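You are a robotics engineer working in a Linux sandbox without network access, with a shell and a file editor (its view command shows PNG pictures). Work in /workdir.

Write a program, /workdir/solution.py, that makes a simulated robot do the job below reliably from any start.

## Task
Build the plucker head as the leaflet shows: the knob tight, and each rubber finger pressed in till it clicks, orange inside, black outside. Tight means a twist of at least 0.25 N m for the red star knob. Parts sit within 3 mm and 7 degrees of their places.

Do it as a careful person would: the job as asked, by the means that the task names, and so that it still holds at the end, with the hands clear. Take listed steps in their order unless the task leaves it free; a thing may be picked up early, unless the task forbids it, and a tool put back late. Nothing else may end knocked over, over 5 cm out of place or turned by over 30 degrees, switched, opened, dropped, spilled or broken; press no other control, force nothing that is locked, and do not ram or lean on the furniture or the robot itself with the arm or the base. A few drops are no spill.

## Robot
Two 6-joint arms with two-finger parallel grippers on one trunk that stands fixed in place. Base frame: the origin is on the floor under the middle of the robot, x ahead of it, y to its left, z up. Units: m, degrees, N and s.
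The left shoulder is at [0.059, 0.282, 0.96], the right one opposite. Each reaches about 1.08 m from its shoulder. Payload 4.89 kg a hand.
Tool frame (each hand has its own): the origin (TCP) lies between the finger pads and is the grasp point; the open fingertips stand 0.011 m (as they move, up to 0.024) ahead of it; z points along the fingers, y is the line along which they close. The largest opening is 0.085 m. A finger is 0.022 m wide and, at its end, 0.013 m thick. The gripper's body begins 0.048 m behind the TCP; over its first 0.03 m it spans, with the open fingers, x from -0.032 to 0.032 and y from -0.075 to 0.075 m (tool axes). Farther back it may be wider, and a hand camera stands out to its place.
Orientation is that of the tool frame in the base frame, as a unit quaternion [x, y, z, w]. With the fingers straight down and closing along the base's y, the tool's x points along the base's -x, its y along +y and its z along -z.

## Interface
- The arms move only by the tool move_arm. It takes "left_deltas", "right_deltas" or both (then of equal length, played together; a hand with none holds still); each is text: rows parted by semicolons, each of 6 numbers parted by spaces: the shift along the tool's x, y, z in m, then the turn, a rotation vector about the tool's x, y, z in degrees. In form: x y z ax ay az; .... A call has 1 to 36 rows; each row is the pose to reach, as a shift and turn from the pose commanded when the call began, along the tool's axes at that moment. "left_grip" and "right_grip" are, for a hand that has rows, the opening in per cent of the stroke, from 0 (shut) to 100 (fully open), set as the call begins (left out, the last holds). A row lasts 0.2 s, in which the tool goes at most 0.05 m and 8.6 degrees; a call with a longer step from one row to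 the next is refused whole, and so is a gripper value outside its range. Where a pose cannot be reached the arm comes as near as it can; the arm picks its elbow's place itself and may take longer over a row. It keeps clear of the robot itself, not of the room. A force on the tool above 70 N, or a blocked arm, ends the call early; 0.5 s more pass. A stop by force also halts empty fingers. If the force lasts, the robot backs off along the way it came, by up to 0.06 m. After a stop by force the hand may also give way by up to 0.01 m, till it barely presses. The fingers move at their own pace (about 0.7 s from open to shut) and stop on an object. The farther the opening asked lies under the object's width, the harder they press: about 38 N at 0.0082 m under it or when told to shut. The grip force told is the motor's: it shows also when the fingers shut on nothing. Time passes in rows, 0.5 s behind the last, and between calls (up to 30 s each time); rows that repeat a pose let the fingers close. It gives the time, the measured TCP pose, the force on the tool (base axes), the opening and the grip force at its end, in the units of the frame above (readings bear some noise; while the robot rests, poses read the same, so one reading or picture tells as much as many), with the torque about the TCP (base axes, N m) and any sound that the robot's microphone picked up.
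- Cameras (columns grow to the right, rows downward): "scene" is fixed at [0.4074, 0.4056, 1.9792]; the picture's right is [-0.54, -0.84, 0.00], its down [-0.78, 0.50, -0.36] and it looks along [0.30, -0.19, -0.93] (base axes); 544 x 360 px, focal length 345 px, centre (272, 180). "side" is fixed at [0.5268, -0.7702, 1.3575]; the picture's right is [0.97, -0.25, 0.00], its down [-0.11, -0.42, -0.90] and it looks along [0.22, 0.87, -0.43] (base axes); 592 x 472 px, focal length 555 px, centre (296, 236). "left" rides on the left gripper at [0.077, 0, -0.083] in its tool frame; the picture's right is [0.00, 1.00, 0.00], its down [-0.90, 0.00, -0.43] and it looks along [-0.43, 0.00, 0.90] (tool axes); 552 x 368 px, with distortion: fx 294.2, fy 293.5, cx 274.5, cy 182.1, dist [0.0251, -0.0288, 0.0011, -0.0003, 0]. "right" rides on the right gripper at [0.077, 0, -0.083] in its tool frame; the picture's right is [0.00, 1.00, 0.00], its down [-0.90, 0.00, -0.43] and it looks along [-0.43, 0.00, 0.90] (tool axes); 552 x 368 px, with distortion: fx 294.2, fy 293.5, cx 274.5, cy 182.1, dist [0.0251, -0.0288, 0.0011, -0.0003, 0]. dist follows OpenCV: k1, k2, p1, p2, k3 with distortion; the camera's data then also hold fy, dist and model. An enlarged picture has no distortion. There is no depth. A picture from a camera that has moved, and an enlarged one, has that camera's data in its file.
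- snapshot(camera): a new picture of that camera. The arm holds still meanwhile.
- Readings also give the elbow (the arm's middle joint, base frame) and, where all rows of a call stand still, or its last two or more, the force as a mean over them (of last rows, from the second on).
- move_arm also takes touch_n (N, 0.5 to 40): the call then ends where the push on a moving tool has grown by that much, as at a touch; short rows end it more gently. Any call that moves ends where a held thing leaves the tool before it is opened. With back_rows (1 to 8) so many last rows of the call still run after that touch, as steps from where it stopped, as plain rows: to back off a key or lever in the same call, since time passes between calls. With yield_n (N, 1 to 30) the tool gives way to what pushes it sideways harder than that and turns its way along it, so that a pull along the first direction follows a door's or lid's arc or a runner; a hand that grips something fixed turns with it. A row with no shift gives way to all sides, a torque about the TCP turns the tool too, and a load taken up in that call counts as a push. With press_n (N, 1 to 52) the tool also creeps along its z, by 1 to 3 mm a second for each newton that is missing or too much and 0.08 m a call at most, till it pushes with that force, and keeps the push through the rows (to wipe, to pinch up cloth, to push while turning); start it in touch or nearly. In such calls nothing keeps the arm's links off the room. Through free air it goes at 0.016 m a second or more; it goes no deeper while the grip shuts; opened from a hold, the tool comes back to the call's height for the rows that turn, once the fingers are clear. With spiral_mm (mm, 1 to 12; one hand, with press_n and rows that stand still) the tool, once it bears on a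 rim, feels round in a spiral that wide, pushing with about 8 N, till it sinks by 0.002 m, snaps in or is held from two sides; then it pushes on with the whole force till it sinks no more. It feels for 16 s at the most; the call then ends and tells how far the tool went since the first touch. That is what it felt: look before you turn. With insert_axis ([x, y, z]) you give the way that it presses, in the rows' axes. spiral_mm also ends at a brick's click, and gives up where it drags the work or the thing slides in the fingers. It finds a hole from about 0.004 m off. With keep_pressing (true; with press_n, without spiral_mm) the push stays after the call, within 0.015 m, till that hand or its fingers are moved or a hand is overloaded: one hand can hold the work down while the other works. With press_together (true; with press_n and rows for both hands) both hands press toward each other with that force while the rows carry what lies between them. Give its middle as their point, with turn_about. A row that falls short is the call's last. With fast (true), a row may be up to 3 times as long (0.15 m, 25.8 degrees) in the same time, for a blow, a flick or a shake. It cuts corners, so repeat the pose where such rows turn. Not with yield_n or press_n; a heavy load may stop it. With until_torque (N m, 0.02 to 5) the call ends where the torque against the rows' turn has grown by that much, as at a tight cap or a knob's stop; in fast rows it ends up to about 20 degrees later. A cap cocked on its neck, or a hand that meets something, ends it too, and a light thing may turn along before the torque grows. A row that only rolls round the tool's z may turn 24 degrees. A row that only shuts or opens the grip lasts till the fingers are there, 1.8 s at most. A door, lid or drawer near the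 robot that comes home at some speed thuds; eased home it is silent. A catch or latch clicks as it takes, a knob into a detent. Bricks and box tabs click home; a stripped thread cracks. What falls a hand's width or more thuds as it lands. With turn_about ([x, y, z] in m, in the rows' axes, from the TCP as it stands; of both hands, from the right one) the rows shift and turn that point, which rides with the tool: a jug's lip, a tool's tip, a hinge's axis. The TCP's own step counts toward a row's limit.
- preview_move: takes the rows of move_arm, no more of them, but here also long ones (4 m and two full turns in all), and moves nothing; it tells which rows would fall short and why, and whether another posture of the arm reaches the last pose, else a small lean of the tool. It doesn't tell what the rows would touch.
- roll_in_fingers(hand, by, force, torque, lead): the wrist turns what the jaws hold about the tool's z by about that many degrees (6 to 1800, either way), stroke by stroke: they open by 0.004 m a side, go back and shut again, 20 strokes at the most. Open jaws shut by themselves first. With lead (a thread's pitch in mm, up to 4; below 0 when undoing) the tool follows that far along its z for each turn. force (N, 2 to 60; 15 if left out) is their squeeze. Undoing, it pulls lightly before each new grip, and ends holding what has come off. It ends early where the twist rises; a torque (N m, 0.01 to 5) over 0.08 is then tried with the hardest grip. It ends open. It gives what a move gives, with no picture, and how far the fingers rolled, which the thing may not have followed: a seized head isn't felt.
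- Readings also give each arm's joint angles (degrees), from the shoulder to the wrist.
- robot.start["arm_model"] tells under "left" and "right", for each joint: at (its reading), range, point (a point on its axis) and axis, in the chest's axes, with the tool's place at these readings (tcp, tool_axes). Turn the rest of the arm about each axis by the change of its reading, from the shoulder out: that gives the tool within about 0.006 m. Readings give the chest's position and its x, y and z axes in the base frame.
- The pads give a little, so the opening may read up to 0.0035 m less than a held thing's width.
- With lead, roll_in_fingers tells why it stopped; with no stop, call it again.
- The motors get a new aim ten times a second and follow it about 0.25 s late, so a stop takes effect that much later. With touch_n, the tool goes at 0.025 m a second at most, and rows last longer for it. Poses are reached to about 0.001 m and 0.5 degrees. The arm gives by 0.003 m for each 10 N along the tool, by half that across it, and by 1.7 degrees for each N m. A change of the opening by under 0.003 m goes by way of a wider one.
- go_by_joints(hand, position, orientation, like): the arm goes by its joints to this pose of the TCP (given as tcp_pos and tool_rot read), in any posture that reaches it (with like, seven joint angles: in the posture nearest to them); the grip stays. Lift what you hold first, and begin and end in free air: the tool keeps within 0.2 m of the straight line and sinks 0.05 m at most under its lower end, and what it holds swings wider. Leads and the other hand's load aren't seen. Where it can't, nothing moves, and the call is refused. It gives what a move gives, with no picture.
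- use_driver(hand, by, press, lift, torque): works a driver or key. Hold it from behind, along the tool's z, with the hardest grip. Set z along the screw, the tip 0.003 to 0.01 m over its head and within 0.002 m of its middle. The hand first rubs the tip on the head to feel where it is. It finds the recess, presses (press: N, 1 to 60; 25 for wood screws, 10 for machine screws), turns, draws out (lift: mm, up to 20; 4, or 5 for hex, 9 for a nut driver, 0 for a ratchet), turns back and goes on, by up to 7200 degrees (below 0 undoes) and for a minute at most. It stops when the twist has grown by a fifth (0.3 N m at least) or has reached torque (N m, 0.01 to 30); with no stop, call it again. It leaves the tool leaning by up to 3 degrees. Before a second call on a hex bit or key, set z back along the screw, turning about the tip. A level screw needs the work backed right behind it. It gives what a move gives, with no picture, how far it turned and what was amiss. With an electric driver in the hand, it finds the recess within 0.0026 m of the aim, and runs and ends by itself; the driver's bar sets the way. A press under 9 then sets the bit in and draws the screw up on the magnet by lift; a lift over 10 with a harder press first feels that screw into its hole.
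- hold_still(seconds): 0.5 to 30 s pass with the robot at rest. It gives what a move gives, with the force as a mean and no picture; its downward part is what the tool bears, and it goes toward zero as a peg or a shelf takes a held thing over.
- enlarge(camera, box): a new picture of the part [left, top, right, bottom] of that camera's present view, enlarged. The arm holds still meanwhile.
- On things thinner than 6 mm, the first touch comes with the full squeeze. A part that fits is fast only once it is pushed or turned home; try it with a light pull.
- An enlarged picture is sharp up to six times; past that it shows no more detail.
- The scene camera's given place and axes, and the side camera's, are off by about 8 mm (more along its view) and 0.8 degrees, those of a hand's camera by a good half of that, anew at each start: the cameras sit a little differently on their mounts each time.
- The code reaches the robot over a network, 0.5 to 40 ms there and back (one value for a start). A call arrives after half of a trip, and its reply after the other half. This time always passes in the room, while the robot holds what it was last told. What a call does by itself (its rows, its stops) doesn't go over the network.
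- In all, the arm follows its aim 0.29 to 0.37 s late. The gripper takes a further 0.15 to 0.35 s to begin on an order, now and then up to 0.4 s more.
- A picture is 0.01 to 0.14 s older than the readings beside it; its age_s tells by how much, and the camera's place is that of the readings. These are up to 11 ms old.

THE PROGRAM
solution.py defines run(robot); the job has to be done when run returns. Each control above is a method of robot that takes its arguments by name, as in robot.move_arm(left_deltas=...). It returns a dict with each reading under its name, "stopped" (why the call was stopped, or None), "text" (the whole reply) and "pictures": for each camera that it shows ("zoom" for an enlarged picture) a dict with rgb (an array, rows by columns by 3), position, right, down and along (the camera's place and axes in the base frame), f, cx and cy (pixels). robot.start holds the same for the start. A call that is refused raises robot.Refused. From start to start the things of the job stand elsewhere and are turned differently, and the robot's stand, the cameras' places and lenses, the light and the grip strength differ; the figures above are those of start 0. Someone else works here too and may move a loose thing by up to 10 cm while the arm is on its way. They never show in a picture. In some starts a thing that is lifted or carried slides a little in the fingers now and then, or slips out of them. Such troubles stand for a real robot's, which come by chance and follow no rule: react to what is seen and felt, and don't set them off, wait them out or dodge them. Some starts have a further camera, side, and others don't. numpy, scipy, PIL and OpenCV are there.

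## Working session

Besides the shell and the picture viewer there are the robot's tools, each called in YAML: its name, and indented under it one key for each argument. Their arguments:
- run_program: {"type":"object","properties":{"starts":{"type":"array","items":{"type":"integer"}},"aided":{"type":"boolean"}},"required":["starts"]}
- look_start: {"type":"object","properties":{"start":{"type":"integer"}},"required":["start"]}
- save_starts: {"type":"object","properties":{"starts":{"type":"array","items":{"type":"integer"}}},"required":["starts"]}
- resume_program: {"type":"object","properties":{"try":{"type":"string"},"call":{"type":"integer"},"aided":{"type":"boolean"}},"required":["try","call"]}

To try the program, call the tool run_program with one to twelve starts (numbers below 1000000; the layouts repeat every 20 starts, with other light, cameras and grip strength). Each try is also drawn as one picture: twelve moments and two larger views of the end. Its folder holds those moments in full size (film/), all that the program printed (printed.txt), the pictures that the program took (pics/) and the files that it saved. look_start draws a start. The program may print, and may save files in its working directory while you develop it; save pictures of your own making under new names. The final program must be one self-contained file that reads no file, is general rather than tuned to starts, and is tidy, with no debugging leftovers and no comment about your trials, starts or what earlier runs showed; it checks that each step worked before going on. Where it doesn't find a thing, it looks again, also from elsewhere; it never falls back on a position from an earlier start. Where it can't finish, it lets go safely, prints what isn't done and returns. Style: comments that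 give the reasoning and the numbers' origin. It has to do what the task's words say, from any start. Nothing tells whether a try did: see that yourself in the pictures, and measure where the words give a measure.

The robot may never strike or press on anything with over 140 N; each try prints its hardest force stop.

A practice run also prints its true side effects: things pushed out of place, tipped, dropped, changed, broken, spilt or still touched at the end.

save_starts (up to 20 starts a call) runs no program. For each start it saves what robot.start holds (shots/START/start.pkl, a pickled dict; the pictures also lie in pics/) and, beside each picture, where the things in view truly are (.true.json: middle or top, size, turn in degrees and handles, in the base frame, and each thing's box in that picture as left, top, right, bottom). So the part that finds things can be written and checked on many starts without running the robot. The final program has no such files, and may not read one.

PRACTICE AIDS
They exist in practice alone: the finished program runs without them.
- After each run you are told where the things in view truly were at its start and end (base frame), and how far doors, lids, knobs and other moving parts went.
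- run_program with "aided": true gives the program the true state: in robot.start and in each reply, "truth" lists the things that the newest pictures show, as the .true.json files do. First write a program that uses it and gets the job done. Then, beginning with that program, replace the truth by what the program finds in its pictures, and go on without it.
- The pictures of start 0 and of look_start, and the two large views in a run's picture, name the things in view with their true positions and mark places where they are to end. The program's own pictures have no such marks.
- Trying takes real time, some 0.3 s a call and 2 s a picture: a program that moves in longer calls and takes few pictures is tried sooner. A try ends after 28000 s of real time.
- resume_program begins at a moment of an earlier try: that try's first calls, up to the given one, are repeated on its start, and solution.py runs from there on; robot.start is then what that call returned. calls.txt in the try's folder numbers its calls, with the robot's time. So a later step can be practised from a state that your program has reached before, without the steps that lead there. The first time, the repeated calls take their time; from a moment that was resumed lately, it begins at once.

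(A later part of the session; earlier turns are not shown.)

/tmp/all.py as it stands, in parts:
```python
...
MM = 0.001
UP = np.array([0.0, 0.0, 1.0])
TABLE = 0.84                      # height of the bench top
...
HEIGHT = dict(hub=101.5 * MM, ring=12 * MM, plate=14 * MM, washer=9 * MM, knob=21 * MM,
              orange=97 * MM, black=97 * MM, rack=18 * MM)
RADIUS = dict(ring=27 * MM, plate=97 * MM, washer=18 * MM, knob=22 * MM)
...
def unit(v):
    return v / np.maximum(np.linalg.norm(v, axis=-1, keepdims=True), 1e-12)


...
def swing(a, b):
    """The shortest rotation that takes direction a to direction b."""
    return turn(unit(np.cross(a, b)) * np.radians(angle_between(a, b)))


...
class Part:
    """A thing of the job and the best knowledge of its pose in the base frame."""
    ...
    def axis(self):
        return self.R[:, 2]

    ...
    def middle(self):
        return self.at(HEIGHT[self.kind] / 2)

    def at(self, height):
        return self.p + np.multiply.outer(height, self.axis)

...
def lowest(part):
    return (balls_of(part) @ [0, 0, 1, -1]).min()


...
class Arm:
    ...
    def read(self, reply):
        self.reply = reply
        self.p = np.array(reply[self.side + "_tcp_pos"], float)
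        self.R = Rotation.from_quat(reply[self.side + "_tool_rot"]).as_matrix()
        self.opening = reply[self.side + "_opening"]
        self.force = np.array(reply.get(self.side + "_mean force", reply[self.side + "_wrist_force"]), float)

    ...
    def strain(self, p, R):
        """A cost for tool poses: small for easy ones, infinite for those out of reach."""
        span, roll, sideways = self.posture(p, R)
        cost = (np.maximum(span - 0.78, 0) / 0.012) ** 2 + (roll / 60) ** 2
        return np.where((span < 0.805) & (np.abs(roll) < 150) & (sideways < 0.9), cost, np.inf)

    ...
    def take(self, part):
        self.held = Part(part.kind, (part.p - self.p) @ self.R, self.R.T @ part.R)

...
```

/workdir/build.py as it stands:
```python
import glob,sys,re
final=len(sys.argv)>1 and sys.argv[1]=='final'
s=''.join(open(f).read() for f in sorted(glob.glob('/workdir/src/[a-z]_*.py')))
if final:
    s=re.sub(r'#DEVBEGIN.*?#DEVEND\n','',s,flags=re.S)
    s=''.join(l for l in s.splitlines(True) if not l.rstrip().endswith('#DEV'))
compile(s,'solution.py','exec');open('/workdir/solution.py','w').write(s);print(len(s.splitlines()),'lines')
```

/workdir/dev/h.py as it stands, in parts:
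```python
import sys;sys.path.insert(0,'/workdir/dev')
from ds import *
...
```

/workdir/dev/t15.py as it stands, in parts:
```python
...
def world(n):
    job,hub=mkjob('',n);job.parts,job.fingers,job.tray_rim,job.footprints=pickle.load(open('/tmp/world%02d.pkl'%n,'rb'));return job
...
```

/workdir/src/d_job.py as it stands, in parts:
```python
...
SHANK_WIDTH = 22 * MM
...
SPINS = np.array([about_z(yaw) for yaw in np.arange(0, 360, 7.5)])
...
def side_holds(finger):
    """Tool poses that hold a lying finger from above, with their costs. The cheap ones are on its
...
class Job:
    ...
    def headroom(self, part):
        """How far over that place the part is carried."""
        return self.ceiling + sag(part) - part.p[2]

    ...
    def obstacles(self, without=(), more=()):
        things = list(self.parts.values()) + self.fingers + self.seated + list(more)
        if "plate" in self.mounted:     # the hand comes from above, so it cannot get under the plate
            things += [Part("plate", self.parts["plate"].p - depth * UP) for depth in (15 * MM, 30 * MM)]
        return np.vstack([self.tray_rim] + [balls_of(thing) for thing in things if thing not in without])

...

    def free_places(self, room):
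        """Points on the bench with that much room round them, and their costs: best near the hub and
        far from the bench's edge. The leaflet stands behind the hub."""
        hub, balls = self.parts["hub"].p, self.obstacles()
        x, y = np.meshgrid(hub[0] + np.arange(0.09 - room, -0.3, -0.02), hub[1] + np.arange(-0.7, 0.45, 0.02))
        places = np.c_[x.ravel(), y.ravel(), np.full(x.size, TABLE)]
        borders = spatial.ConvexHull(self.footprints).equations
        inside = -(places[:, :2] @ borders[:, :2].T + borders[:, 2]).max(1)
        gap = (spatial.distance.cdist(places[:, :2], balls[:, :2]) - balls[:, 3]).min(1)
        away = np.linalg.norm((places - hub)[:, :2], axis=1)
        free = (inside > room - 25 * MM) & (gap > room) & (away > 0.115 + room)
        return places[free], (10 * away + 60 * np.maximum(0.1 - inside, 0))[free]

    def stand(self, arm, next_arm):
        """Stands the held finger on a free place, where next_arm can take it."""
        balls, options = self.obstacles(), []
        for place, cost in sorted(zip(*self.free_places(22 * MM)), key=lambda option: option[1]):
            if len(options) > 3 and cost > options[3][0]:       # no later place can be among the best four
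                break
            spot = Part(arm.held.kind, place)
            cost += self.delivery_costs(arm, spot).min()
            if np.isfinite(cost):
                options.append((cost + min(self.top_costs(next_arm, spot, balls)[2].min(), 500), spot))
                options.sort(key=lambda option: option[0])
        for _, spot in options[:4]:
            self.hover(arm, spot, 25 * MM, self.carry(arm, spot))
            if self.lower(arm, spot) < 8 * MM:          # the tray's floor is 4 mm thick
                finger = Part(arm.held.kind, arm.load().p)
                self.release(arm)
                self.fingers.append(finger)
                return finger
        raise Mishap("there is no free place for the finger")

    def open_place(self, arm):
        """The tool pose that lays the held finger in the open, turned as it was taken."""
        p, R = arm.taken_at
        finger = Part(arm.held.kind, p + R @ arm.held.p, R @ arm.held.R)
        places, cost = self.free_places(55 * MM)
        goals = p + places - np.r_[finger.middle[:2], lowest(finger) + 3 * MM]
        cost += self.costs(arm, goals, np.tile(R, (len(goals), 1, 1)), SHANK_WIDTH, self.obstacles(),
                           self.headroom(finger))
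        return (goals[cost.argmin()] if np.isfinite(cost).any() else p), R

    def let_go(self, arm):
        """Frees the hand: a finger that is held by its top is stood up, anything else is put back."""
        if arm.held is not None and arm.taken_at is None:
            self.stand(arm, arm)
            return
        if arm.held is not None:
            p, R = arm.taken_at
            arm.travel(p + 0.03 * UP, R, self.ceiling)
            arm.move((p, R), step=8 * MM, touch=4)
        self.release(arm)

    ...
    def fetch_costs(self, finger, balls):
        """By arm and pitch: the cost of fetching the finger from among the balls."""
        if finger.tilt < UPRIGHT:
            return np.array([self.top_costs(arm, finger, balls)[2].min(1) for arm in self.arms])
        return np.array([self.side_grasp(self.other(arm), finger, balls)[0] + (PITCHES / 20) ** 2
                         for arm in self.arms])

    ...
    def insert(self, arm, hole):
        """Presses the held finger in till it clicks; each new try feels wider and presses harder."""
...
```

```bash
cd /workdir && cat > dev/ed.py <<'E'
def edit(path,pairs):
    s=open(path).read()
    for a,b in pairs:
        if isinstance(a,tuple):
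            i=s.index(a[0]);j=s.index(a[1],i);s=s[:i]+b+s[j:]
        else:
            assert s.count(a)==1,(s.count(a),a);s=s.replace(a,b)
    open(path,'w').write(s)
E
python3 - <<'E'
import sys;sys.path.insert(0,'/workdir/dev')
from ed import edit
edit('/workdir/src/d_job.py',[
(('    def free_places(self, room):','    def stand(self, arm, next_arm):'),
'''    def free_places(self, half=np.zeros(3)):
        """Points on the bench with room for a finger, lying from -half to half if that is given, and
        their costs: best near the hub and far from the bench's edge."""
        hub, balls = self.parts["hub"].p, self.obstacles()
        x, y = np.meshgrid(np.arange(-0.3, 0.07, 0.02), np.arange(-0.7, 0.45, 0.02))
        places = np.c_[hub[0] + x.ravel(), hub[1] + y.ravel(), np.full(x.size, TABLE)]
        borders = spatial.ConvexHull(self.footprints).equations
        costs = []
        for points in (places - half)[:, :2], places[:, :2], (places + half)[:, :2]:
            inside = -(points @ borders[:, :2].T + borders[:, 2]).max(1)
            gap = (spatial.distance.cdist(points, balls[:, :2]) - balls[:, 3]).min(1)
            away = np.linalg.norm(points - hub[:2], axis=1)
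            # The leaflet stands behind the hub, and the plate needs its room over it.
            free = (inside > 0) & (gap > 22 * MM) & (away > RADIUS["plate"] + 0.04) & (points[:, 0] < hub[0] + 0.07)
            costs.append(np.where(free, 10 * away + 60 * np.maximum(0.1 - inside, 0), np.inf))
        cost = np.max(costs, 0)
        best = np.argsort(cost)[:np.isfinite(cost).sum()]
        return places[best], cost[best]

'''),
('''        for place, cost in sorted(zip(*self.free_places(22 * MM)), key=lambda option: option[1]):
''','''        for place, cost in zip(*self.free_places()):
'''),
(('    def open_place(self, arm):','    def let_go(self, arm):'),
'''    def open_place(self, arm):
        """A tool pose that lays the held finger in the open, or else back where it was."""
        p, R = arm.taken_at
        finger = Part(arm.held.kind, p + R @ arm.held.p, R @ arm.held.R)
        offset = p - np.r_[finger.middle[:2], lowest(finger) + 3 * MM]
        options, balls = [(500, p, R)], self.obstacles()
        for spin in SPINS[::4]:
            places, cost = self.free_places(spin @ finger.axis * 0.04)
            goals = places + spin @ offset
            cost += self.costs(arm, goals, np.tile(spin @ R, (len(goals), 1, 1)), SHANK_WIDTH, balls,
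                               self.headroom(finger))
            for k in np.argsort(cost)[:min(2, np.isfinite(cost).sum())]:
                laid = Part(finger.kind, goals[k] + spin @ (finger.p - p) + 3 * MM * UP, spin @ finger.R)
                options.append((cost[k] + self.fetch_costs(laid, balls).min(), goals[k], spin @ R))
        return min(options, key=lambda option: option[0])[1:]

'''),
])
E
python3 build.py; cat > dev/t16.py <<'E'
from t15 import *
def one(n):
    job=world(n);s='%2d '%n
    job.mounted+=['knob']
    for arm in job.arms:
        f=Part('black',[.72,-.02,.854],swing(UP,unit(np.array([.6,.8,-.07]))));p,R,c=side_holds(f)
        top=np.array([np.dot(q+r[:,2]*.014-f.p,f.axis) for q,r in zip(p,R)])>.06
        c=c+np.where(top,0,np.inf)+arm.strain(p,R);k=c.argmin();arm.p,arm.R=p[k],R[k];arm.take(f);arm.taken_at=p[k],R[k]
        t=time.time();q,Q=job.open_place(arm);laid=Part('black',q+Q@arm.held.p+.003*UP,Q@arm.held.R)
        s+='| %s %s yaw %.0f fetch %.1f %.0fs '%(arm.side,np.round(laid.middle*1e3),np.degrees(np.arctan2(laid.axis[1],laid.axis[0])),job.fetch_costs(laid,job.obstacles()).min(),time.time()-t)
    return s
if __name__=='__main__':
    import multiprocessing as mp
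    with mp.Pool(2) as P:
        for s in P.imap(one,[1,5,6,10,16,17,18,19]): print(s,flush=True)
E
cd dev; timeout 560 python3 t16.py
```

```text
1593 lines
 1 | left [770. 313. 851.] yaw 53 fetch 0.7 9s | right [749.  19. 854.] yaw 53 fetch 89.0 2s 
 5 | left [819. 353. 851.] yaw 53 fetch 0.6 8s | right [749.  19. 854.] yaw 53 fetch 5.8 2s 
 6 | left [771. 260. 851.] yaw 53 fetch 0.8 12s | right [749.  19. 854.] yaw 53 fetch 89.0 2s 
10 | left [744. 210. 851.] yaw 53 fetch 1.0 13s | right [684. 210. 851.] yaw -97 fetch 7.6 3s 
16 | left [860. 314. 851.] yaw 23 fetch 0.1 8s | right [749.  19. 854.] yaw 53 fetch 3.3 2s 
17 | left [865. 412. 851.] yaw 23 fetch 0.1 8s | right [745. 132. 851.] yaw -97 fetch 1.1 4s 
18 | left [767. 310. 851.] yaw 23 fetch 0.1 10s | right [749.  19. 854.] yaw 53 fetch 89.0 2s 
19 | left [767. 260. 851.] yaw 23 fetch 0.2 8s | right [749.  19. 854.] yaw 53 fetch 89.0 1s 
```

```bash
cd /workdir && python3 - <<'E'
import sys;sys.path.insert(0,'/workdir/dev')
from ed import edit
edit('/workdir/src/d_job.py',[
(('    def free_places(self, half','    def stand(self, arm, next_arm):'),
'''    def free_places(self, half=np.zeros(3)):
        """Points with room for a finger, which stands there or else lies from -half to half, and their
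        costs; best first, which is near the hub and far from the bench's edge."""
        hub, balls = self.parts["hub"].p, self.obstacles()
        # The leaflet stands behind the hub.
        steps = itertools.product(np.arange(-0.3, 0.07 - abs(half[0]), 0.02), np.arange(-0.7, 0.45, 0.02), [0])
        places = np.r_[hub[:2], TABLE] + list(steps)
        if half.any() and "rack" in self.parts:         # it may lie on the rack, whose holes keep it from standing
            rack, steps = self.parts["rack"], itertools.product((-0.03, 0, 0.03), (-0.06, -0.03, 0, 0.03, 0.06), [0])
            places = np.vstack([places, rack.at(HEIGHT["rack"]) + list(steps) @ rack.R.T])
        borders = spatial.ConvexHull(self.footprints).equations
        cost = np.zeros(len(places))
        for points in places - half, places, places + half:
            inside = -(points[:, :2] @ borders[:, :2].T + borders[:, 2]).max(1)
            gap = (spatial.distance.cdist(points + 27 * MM * UP, balls[:, :3]) - balls[:, 3]).min(1)
            away = np.linalg.norm((points - hub)[:, :2], axis=1)
            free = (inside > 0) & (gap > 25 * MM) & (away > RADIUS["plate"] + 0.04)
            cost = np.maximum(cost, np.where(free, 10 * away + 60 * np.maximum(0.1 - inside, 0), np.inf))
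        best = np.argsort(cost)[:np.isfinite(cost).sum()]
        return places[best], cost[best]

'''),
('''self.free_places(spin @ finger.axis * 0.04)''','''self.free_places(spin @ finger.axis * [0.04, 0.04, 0])'''),
])
E
python3 build.py; cd dev; timeout 280 python3 t16.py; timeout 280 python3 t15.py 2>&1 | cut -c1-130
```

```text
1595 lines
 1 | left [770. 313. 851.] yaw 53 fetch 0.7 8s | right [ 733. -161.  868.] yaw 53 fetch 3.7 13s 
 5 | left [819. 353. 851.] yaw 53 fetch 0.6 7s | right [ 782. -231.  868.] yaw -7 fetch 3.4 8s 
 6 | left [771. 260. 851.] yaw 53 fetch 0.8 9s | right [ 763. -270.  869.] yaw -7 fetch 2.7 10s 
10 | left [744. 210. 851.] yaw 53 fetch 1.0 11s | right [684. 210. 851.] yaw -97 fetch 7.6 11s 
16 | left [860. 314. 851.] yaw 23 fetch 0.1 7s | right [ 833. -220.  869.] yaw -7 fetch 3.3 9s 
17 | left [865. 412. 851.] yaw 23 fetch 0.1 7s | right [745. 132. 851.] yaw -97 fetch 1.1 10s 
18 | left [767. 310. 851.] yaw 23 fetch 0.1 10s | right [ 739. -183.  868.] yaw 23 fetch 3.3 15s 
19 | left [767. 260. 851.] yaw 23 fetch 0.2 10s | right [ 762. -208.  868.] yaw 23 fetch 3.4 15s 
multiprocessing.pool.RemoteTraceback: 
"""
Traceback (most recent call last):
  File "/workdir/dev/t15.py", line 5, in one
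    job=world(n);s='%2d hub %s n=%d '%(n,np.round(job.parts['hub'].p[:2]*1e3),len(job.free_places(22*MM)[0]))
                                                                                  ~~~~~~~~~~~~~~~^^^^^^^
  File "/tmp/all.py", line 1241, in free_places
    steps = itertools.product(np.arange(-0.3, 0.07 - abs(half[0]), 0.02), np.arange(-0.7, 0.45, 0.02), [0])
                                                         ~~~~^^^
TypeError: 'float' object is not subscriptable
"""

The above exception was the direct cause of the following exception:

Traceback (most recent call last):
  File "/workdir/dev/t15.py", line 21, in <module>
    for s in P.imap(one,[int(f[-6:-4]) for f in sorted(glob.glob('/tmp/world*.pkl'))]): print(s,flush=True)
             ~~~~~~^^^^^^^^^^^^^^^^^^^^^^^^^^^^^^^^^^^^^^^^^^^^^^^^^^^^^^^^^^^^^^^^^^^
TypeError: 'float' object is not subscriptable
```

```bash
cd /workdir/dev; sed -i 's/free_places(22\*MM)/free_places()/; s/    pl,c=job.free_places(55.*$//' t15.py; timeout 280 python3 t15.py 2>&1 | cut -c1-130; cd ..; python3 build.py
```

```text
 1 hub [730.  73.] n=88 | l>l [750. 213.] 0/0 1s | r>r [670. -67.] 0/0 4s | r>l [690. 213.] 1/0 4s 
 2 hub [806. 169.] n=179 | l>l [806. 309.] 0/0 2s | r>r [766.  29.] 0/0 2s | r>l [766.  29.] 0/0 2s 
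 3 hub [740. -28.] n=100 | l>l [740. 112.] 0/0 1s | r>r [740. 112.] 0/0 1s | r>l [740. 112.] 0/0 2s 
 4 hub [757. 173.] n=114 | l>l [757. 313.] 0/0 2s | r>r [737.  33.] 0/0 2s | r>l [737.  33.] 0/0 2s 
 5 hub [779. 113.] n=95 | l>l [799. 273.] 0/0 1s | r>r [699.  -7.] 0/0 3s | r>l [699.  -7.] 0/0 4s 
 6 hub [731.  80.] n=72 | l>l [751. 220.] 0/0 1s | r>r [ 731. -120.] 1/0 4s | r>l [731. -60.] 2/0 4s 
 7 hub [790. 100.] n=145 | l>l [750. -40.] 0/0 1s | r>r [730. -40.] 0/0 2s | r>l [730. -40.] 0/0 3s 
10 hub [704. -10.] n=69 | l>l [ 724. -150.] 0/0 1s | r>r [ 724. -150.] 0/0 2s | r>l [ 724. -150.] 0/0 2s 
11 hub [838. 138.] n=139 | l>l [798.  -2.] 0/0 1s | r>r [798.  -2.] 0/0 2s | r>l [798.  -2.] 0/0 2s 
13 hub [819.  93.] n=149 | l>l [819. 233.] 0/0 1s | r>r [779. -47.] 0/0 3s | r>l [779. -47.] 0/0 3s 
16 hub [840. 114.] n=92 | l>l [860. 274.] 0/0 1s | r>r [880. -66.] 1/1 2s | r>l [880. -66.] 1/1 2s 
17 hub [905. 212.] n=154 | l>l [865. 372.] 0/0 1s | r>r [825.  52.] 2/1 5s | r>l [825.  52.] 2/0 5s 
18 hub [747.  70.] n=97 | l>l [747. 210.] 0/0 1s | r>r [687. 210.] 0/0 3s | r>l [687. 210.] 0/0 3s 
19 hub [747.  20.] n=89 | l>l [747. 160.] 0/0 1s | r>r [727. 160.] 0/0 3s | r>l [727. 160.] 0/0 3s 
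1595 lines
```

run_program:
  starts: [19,77,17,60,72,74]

```text
start 19: the program ran to its end; ended at 1453 s after 658 calls; force stops 0; side effects: none; picture: runs/035_start19/film.png
truly, at the start (base frame, m): plucker hub middle [0.747, 0.02, 0.891], turned -90.0 degrees; blue seal ring middle [0.704, 0.521, 0.846], turned -148.0 degrees; white finger plate middle [0.832, 0.325, 0.859], turned -70.0 degrees; brass washer middle [0.648, 0.341, 0.849], turned -150.0 degrees; red star knob middle [0.63, 0.193, 0.853], turned 70.0 degrees; black rubber finger middle [0.751, -0.118, 0.888], turned 155.0 degrees; black rubber finger middle [0.624, -0.231, 0.888], turned 53.0 degrees; black rubber finger middle [0.625, -0.334, 0.888], turned -1.0 degrees; black rubber finger middle [0.67, -0.09, 0.888], turned 101.0 degrees; black rubber finger middle [0.825, -0.36, 0.894], turned 139.0 degrees; black rubber finger middle [0.816, -0.092, 0.888], turned 99.0 degrees; black rubber finger middle [0.857, 0.013, 0.888], turned 93.0 degrees; black rubber finger middle [0.824, -0.3, 0.894], turned -90.0 degrees; orange rubber finger middle [0.642, -0.158, 0.888], turned -80.0 degrees; orange rubber finger middle [0.634, -0.035, 0.888], turned 104.0 degrees; orange rubber finger middle [0.845, -0.476, 0.888], turned -43.0 degrees
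truly, at the end (base frame, m): plucker hub middle [0.748, 0.021, 0.891], turned -90.0 degrees; blue seal ring middle [0.748, 0.021, 0.882], turned 168.0 degrees; white finger plate middle [0.748, 0.021, 0.903], turned -90.0 degrees; brass washer middle [0.747, 0.021, 0.923], turned 174.0 degrees; red star knob middle [0.748, 0.021, 0.938], turned 29.0 degrees; black rubber finger middle [0.778, 0.092, 0.939], turned 171.0 degrees; black rubber finger middle [0.82, -0.008, 0.939], turned 45.0 degrees; black rubber finger middle [0.677, -0.008, 0.939], turned 44.0 degrees; black rubber finger middle [0.778, -0.05, 0.939], turned 78.0 degrees; black rubber finger middle [0.719, -0.05, 0.939], turned 169.0 degrees; black rubber finger middle [0.82, 0.051, 0.939], turned 136.0 degrees; black rubber finger middle [0.719, 0.092, 0.939], turned 107.0 degrees; black rubber finger middle [0.677, 0.051, 0.939], turned -109.0 degrees; orange rubber finger middle [0.794, 0.021, 0.939], turned -66.0 degrees; orange rubber finger middle [0.748, 0.067, 0.939], turned 111.0 degrees; orange rubber finger middle [0.748, -0.025, 0.939], turned -6.0 degrees
something came up with the washer part
the right arm was stopped: stopped in row 1 (left hand): the held thing left the tool; the commanded pose is now the measured one
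the washer part left the left hand
the washer is nowhere to be seen
the washer part left the left hand
The plucker head is built.

start 77: the program ran to its end; ended at 860 s after 422 calls; force stops 0; side effects: none; picture: runs/035_start77/film.png
truly, at the start (base frame, m): plucker hub middle [0.905, 0.212, 0.891], turned 110.0 degrees; blue seal ring middle [0.791, 0.559, 0.85], turned -91.0 degrees; white finger plate middle [0.933, 0.47, 0.859], turned -71.0 degrees; brass washer middle [0.863, 0.682, 0.844], turned -155.0 degrees; red star knob middle [0.768, 0.411, 0.855], turned -104.0 degrees; black rubber finger middle [0.8, -0.03, 0.894], turned -90.0 degrees; black rubber finger middle [0.739, -0.018, 0.888], turned -160.0 degrees; black rubber finger middle [0.785, 0.041, 0.888], turned -7.0 degrees; black rubber finger middle [0.875, 0.04, 0.888], turned -179.0 degrees; black rubber finger middle [0.912, -0.294, 0.889], turned -170.0 degrees; black rubber finger middle [0.742, -0.085, 0.888], turned -52.0 degrees; black rubber finger middle [0.922, 0.061, 0.888], turned -98.0 degrees; black rubber finger middle [0.808, -0.288, 0.888], turned -145.0 degrees; orange rubber finger middle [0.725, -0.147, 0.888], turned 173.0 degrees; orange rubber finger middle [0.739, -0.285, 0.888], turned 58.0 degrees; orange rubber finger middle [0.725, -0.199, 0.888], turned -146.0 degrees
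truly, at the end (base frame, m): plucker hub middle [0.905, 0.212, 0.891], turned 110.0 degrees; blue seal ring middle [0.905, 0.213, 0.882], turned -121.0 degrees; white finger plate middle [0.906, 0.212, 0.903], turned -70.0 degrees; brass washer middle [0.905, 0.213, 0.923], turned 167.0 degrees; red star knob middle [0.905, 0.212, 0.938], turned 155.0 degrees; black rubber finger middle [0.909, 0.289, 0.939], turned -23.0 degrees; black rubber finger middle [0.853, 0.268, 0.939], turned -137.0 degrees; black rubber finger middle [0.829, 0.215, 0.939], turned 2.0 degrees; black rubber finger middle [0.958, 0.156, 0.939], turned -179.0 degrees; black rubber finger middle [0.903, 0.135, 0.939], turned -106.0 degrees; black rubber finger middle [0.983, 0.209, 0.939], turned -36.0 degrees; black rubber finger middle [0.962, 0.264, 0.939], turned 173.0 degrees; black rubber finger middle [0.849, 0.16, 0.939], turned -101.0 degrees; orange rubber finger middle [0.89, 0.255, 0.939], turned -151.0 degrees; orange rubber finger middle [0.949, 0.228, 0.939], turned 96.0 degrees; orange rubber finger middle [0.922, 0.169, 0.939], turned -114.0 degrees
The plucker head is built.

start 17: the program ran to its end; ended at 1025 s after 507 calls; force stops 0; side effects: none; picture: runs/035_start17/film.png
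truly, at the start (base frame, m): plucker hub middle [0.905, 0.212, 0.891], turned 110.0 degrees; blue seal ring middle [0.791, 0.559, 0.85], turned -91.0 degrees; white finger plate middle [0.933, 0.47, 0.859], turned -71.0 degrees; brass washer middle [0.863, 0.682, 0.844], turned -155.0 degrees; red star knob middle [0.768, 0.411, 0.855], turned -104.0 degrees; black rubber finger middle [0.8, -0.03, 0.894], turned -90.0 degrees; black rubber finger middle [0.739, -0.018, 0.888], turned -160.0 degrees; black rubber finger middle [0.785, 0.041, 0.888], turned -7.0 degrees; black rubber finger middle [0.875, 0.04, 0.888], turned -179.0 degrees; black rubber finger middle [0.912, -0.294, 0.889], turned -170.0 degrees; black rubber finger middle [0.742, -0.085, 0.888], turned -52.0 degrees; black rubber finger middle [0.922, 0.061, 0.888], turned -98.0 degrees; black rubber finger middle [0.808, -0.288, 0.888], turned -145.0 degrees; orange rubber finger middle [0.725, -0.147, 0.888], turned 173.0 degrees; orange rubber finger middle [0.739, -0.285, 0.888], turned 58.0 degrees; orange rubber finger middle [0.725, -0.199, 0.888], turned -146.0 degrees
truly, at the end (base frame, m): plucker hub middle [0.903, 0.212, 0.891], turned 110.0 degrees; blue seal ring middle [0.904, 0.212, 0.882], turned -121.0 degrees; white finger plate middle [0.904, 0.212, 0.903], turned -71.0 degrees; brass washer middle [0.904, 0.212, 0.923], turned 167.0 degrees; red star knob middle [0.903, 0.212, 0.938], turned 156.0 degrees; black rubber finger middle [0.908, 0.289, 0.939], turned -14.0 degrees; black rubber finger middle [0.981, 0.208, 0.939], turned -168.0 degrees; black rubber finger middle [0.853, 0.27, 0.939], turned 16.0 degrees; black rubber finger middle [0.899, 0.135, 0.939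], turned -142.0 degrees; black rubber finger middle [0.827, 0.217, 0.939], turned -140.0 degrees; black rubber finger middle [0.955, 0.155, 0.939], turned -37.0 degrees; black rubber finger middle [0.961, 0.263, 0.939], turned 172.0 degrees; black rubber finger middle [0.846, 0.161, 0.939], turned -101.0 degrees; orange rubber finger middle [0.889, 0.256, 0.939], turned -157.0 degrees; orange rubber finger middle [0.947, 0.227, 0.939], turned 88.0 degrees; orange rubber finger middle [0.919, 0.169, 0.939], turned -124.0 degrees
the plate part left the left hand
the left arm cannot reach the place of the orange part
The plucker head is built.

start 60: the program ran to its end; ended at 825 s after 410 calls; force stops 0; side effects: none; picture: runs/035_start60/film.png
truly, at the start (base frame, m): plucker hub middle [0.814, 0.19, 0.891], turned 112.0 degrees; blue seal ring middle [0.727, 0.67, 0.846], turned -47.0 degrees; white finger plate middle [0.882, 0.475, 0.859], turned -70.0 degrees; brass washer middle [0.722, 0.556, 0.848], turned 77.0 degrees; red star knob middle [0.737, 0.393, 0.854], turned -90.0 degrees; black rubber finger middle [0.795, -0.284, 0.888], turned 65.0 degrees; black rubber finger middle [0.676, -0.164, 0.888], turned 71.0 degrees; black rubber finger middle [0.75, -0.21, 0.894], turned -90.0 degrees; black rubber finger middle [0.8, 0.037, 0.888], turned -143.0 degrees; black rubber finger middle [0.849, -0.345, 0.888], turned -151.0 degrees; black rubber finger middle [0.874, -0.03, 0.894], turned -90.0 degrees; black rubber finger middle [0.699, 0.05, 0.888], turned 68.0 degrees; black rubber finger middle [0.675, -0.048, 0.888], turned 144.0 degrees; orange rubber finger middle [0.876, 0.052, 0.888], turned -21.0 degrees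; orange rubber finger middle [0.812, -0.03, 0.894], turned -90.0 degrees; orange rubber finger middle [0.751, -0.151, 0.894], turned -74.0 degrees
truly, at the end (base frame, m): plucker hub middle [0.814, 0.19, 0.891], turned 112.0 degrees; blue seal ring middle [0.814, 0.191, 0.882], turned -82.0 degrees; white finger plate middle [0.814, 0.191, 0.903], turned -68.0 degrees; brass washer middle [0.814, 0.19, 0.923], turned 68.0 degrees; red star knob middle [0.814, 0.19, 0.938], turned -120.0 degrees; black rubber finger middle [0.76, 0.137, 0.939], turned 109.0 degrees; black rubber finger middle [0.869, 0.245, 0.939], turned 160.0 degrees; black rubber finger middle [0.868, 0.136, 0.939], turned -67.0 degrees; black rubber finger middle [0.891, 0.191, 0.939], turned 179.0 degrees; black rubber finger middle [0.814, 0.114, 0.939], turned -98.0 degrees; black rubber finger middle [0.737, 0.191, 0.939], turned -75.0 degrees; black rubber finger middle [0.814, 0.268, 0.939], turned 113.0 degrees; black rubber finger middle [0.76, 0.246, 0.939], turned 166.0 degrees; orange rubber finger middle [0.857, 0.209, 0.939], turned -14.0 degrees; orange rubber finger middle [0.797, 0.234, 0.939], turned -75.0 degrees; orange rubber finger middle [0.832, 0.149, 0.939], turned -52.0 degrees
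The plucker head is built.

start 72: the program ran to its end; ended at 903 s after 436 calls; force stops 0; side effects: none; picture: runs/035_start72/film.png
truly, at the start (base frame, m): plucker hub middle [0.758, 0.092, 0.891], turned -103.0 degrees; blue seal ring middle [0.689, 0.456, 0.85], turned -90.0 degrees; white finger plate middle [0.834, 0.371, 0.859], turned -70.0 degrees; brass washer middle [0.696, 0.553, 0.844], turned -56.0 degrees; red star knob middle [0.669, 0.31, 0.855], turned -14.0 degrees; black rubber finger middle [0.7, -0.13, 0.894], turned -90.0 degrees; black rubber finger middle [0.645, -0.05, 0.888], turned -137.0 degrees; black rubber finger middle [0.643, -0.317, 0.888], turned 132.0 degrees; black rubber finger middle [0.644, -0.125, 0.888], turned -107.0 degrees; black rubber finger middle [0.783, -0.448, 0.888], turned 154.0 degrees; black rubber finger middle [0.785, -0.048, 0.888], turned -17.0 degrees; black rubber finger middle [0.621, -0.258, 0.888], turned 2.0 degrees; black rubber finger middle [0.91, -0.184, 0.855], turned 91.0 degrees; orange rubber finger middle [0.698, -0.066, 0.888], turned 117.0 degrees; orange rubber finger middle [0.625, 0.065, 0.888], turned 105.0 degrees; orange rubber finger middle [0.802, -0.387, 0.888], turned -19.0 degrees
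truly, at the end (base frame, m): plucker hub middle [0.758, 0.092, 0.891], turned -103.0 degrees; blue seal ring middle [0.758, 0.092, 0.882], turned -143.0 degrees; white finger plate middle [0.758, 0.091, 0.903], turned -103.0 degrees; brass washer middle [0.759, 0.091, 0.923], turned -118.0 degrees; red star knob middle [0.758, 0.092, 0.938], turned -62.0 degrees; black rubber finger middle [0.695, 0.136, 0.939], turned -97.0 degrees; black rubber finger middle [0.745, 0.167, 0.939], turned -130.0 degrees; black rubber finger middle [0.713, 0.029, 0.939], turned 155.0 degrees; black rubber finger middle [0.77, 0.016, 0.939], turned -106.0 degrees; black rubber finger middle [0.682, 0.079, 0.939], turned -161.0 degrees; black rubber finger middle [0.834, 0.104, 0.939], turned -2.0 degrees; black rubber finger middle [0.82, 0.047, 0.939], turned -13.0 degrees; black rubber finger middle [0.803, 0.154, 0.939], turned 147.0 degrees; orange rubber finger middle [0.802, 0.081, 0.939], turned 132.0 degrees; orange rubber finger middle [0.768, 0.136, 0.939], turned 113.0 degrees; orange rubber finger middle [0.713, 0.102, 0.939], turned 18.0 degrees
The plucker head is built.

start 74: the program ran to its end; ended at 902 s after 443 calls; force stops 0; side effects: none; picture: runs/035_start74/film.png
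truly, at the start (base frame, m): plucker hub middle [0.816, 0.154, 0.891], turned -77.0 degrees; blue seal ring middle [0.655, 0.239, 0.846], turned -90.0 degrees; white finger plate middle [0.832, 0.425, 0.859], turned -70.0 degrees; brass washer middle [0.684, 0.425, 0.848], turned -90.0 degrees; red star knob middle [0.687, 0.343, 0.854], turned -90.0 degrees; black rubber finger middle [0.763, -0.022, 0.888], turned -8.0 degrees; black rubber finger middle [0.639, -0.031, 0.888], turned 10.0 degrees; black rubber finger middle [0.7, -0.26, 0.894], turned -90.0 degrees; black rubber finger middle [0.667, 0.015, 0.888], turned 173.0 degrees; black rubber finger middle [0.647, -0.333, 0.888], turned -107.0 degrees; black rubber finger middle [0.627, -0.209, 0.888], turned 109.0 degrees; black rubber finger middle [0.91, -0.165, 0.855], turned -96.0 degrees; black rubber finger middle [0.829, 0.023, 0.888], turned -89.0 degrees; orange rubber finger middle [0.629, -0.284, 0.888], turned -70.0 degrees; orange rubber finger middle [0.676, 0.097, 0.888], turned 145.0 degrees; orange rubber finger middle [0.715, -0.33, 0.888], turned -141.0 degrees
truly, at the end (base frame, m): plucker hub middle [0.816, 0.154, 0.891], turned -77.0 degrees; blue seal ring middle [0.816, 0.154, 0.882], turned -130.0 degrees; white finger plate middle [0.815, 0.154, 0.903], turned -77.0 degrees; brass washer middle [0.817, 0.155, 0.923], turned -106.0 degrees; red star knob middle [0.816, 0.154, 0.938], turned -131.0 degrees; black rubber finger middle [0.891, 0.141, 0.939], turned -23.0 degrees; black rubber finger middle [0.771, 0.217, 0.939], turned 32.0 degrees; black rubber finger middle [0.878, 0.198, 0.939], turned 1.0 degrees; black rubber finger middle [0.74, 0.167, 0.939], turned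 166.0 degrees; black rubber finger middle [0.752, 0.11, 0.939], turned -62.0 degrees; black rubber finger middle [0.86, 0.091, 0.939], turned 132.0 degrees; black rubber finger middle [0.829, 0.23, 0.939], turned 41.0 degrees; black rubber finger middle [0.802, 0.078, 0.939], turned -81.0 degrees; orange rubber finger middle [0.86, 0.164, 0.939], turned -40.0 degrees; orange rubber finger middle [0.805, 0.199, 0.939], turned 153.0 degrees; orange rubber finger middle [0.771, 0.144, 0.939], turned -96.0 degrees
The plucker head is built.
```

```bash
cd /workdir && ls && wc -l src/* && ls runs | tail -20 && cat lg.sh lf.sh build.py
```

```text
build.py
dev
exp
lf.sh
lg.sh
mont.py
pics
runs
shots
solution.py
src
src_v1
src_v2
src_v3
start0
  191 src/a_shapes.py
  303 src/b_vision.py
  319 src/c_arm.py
  757 src/d_job.py
   25 src/z_dev.py
 1595 total
024_start19
025_start19
026_start59
027_start59
028_start59
029_start59
030_start59
031_start59
032_start59
033_start59
034_start17
034_start19
034_start59
034_start77
035_start17
035_start19
035_start60
035_start72
035_start74
035_start77
#!/bin/bash
# lg.sh run [from to] : notes only
grep -v "   \. \|guess\|rough" runs/$1/log.txt | awk -v a=${2:-0} -v b=${3:-99999} '{if ($1+0>0) t=$1+0; if (t>=a && t<=b) print}' | cut -c1-170
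#!/bin/bash
# lf.sh run from to : everything
grep -v "guess" runs/$1/log.txt | awk -v a=${2:-0} -v b=${3:-99999} '{if ($1+0>0) t=$1+0; if (t>=a && t<=b) print}' | sed "s/'insert_axis[^]]*\]//; s/'left_grip'/g/; s/'right_grip'/g/; s/\(\.[0-9][0-9]\)[0-9]\{5,\}/\1/g" | cut -c1-${4:-200}
import glob,sys,re
final=len(sys.argv)>1 and sys.argv[1]=='final'
s=''.join(open(f).read() for f in sorted(glob.glob('/workdir/src/[a-z]_*.py')))
if final:
    s=re.sub(r'#DEVBEGIN.*?#DEVEND\n','',s,flags=re.S)
    s=''.join(l for l in s.splitlines(True) if not l.rstrip().endswith('#DEV'))
compile(s,'solution.py','exec');open('/workdir/solution.py','w').write(s);print(len(s.splitlines()),'lines')
```

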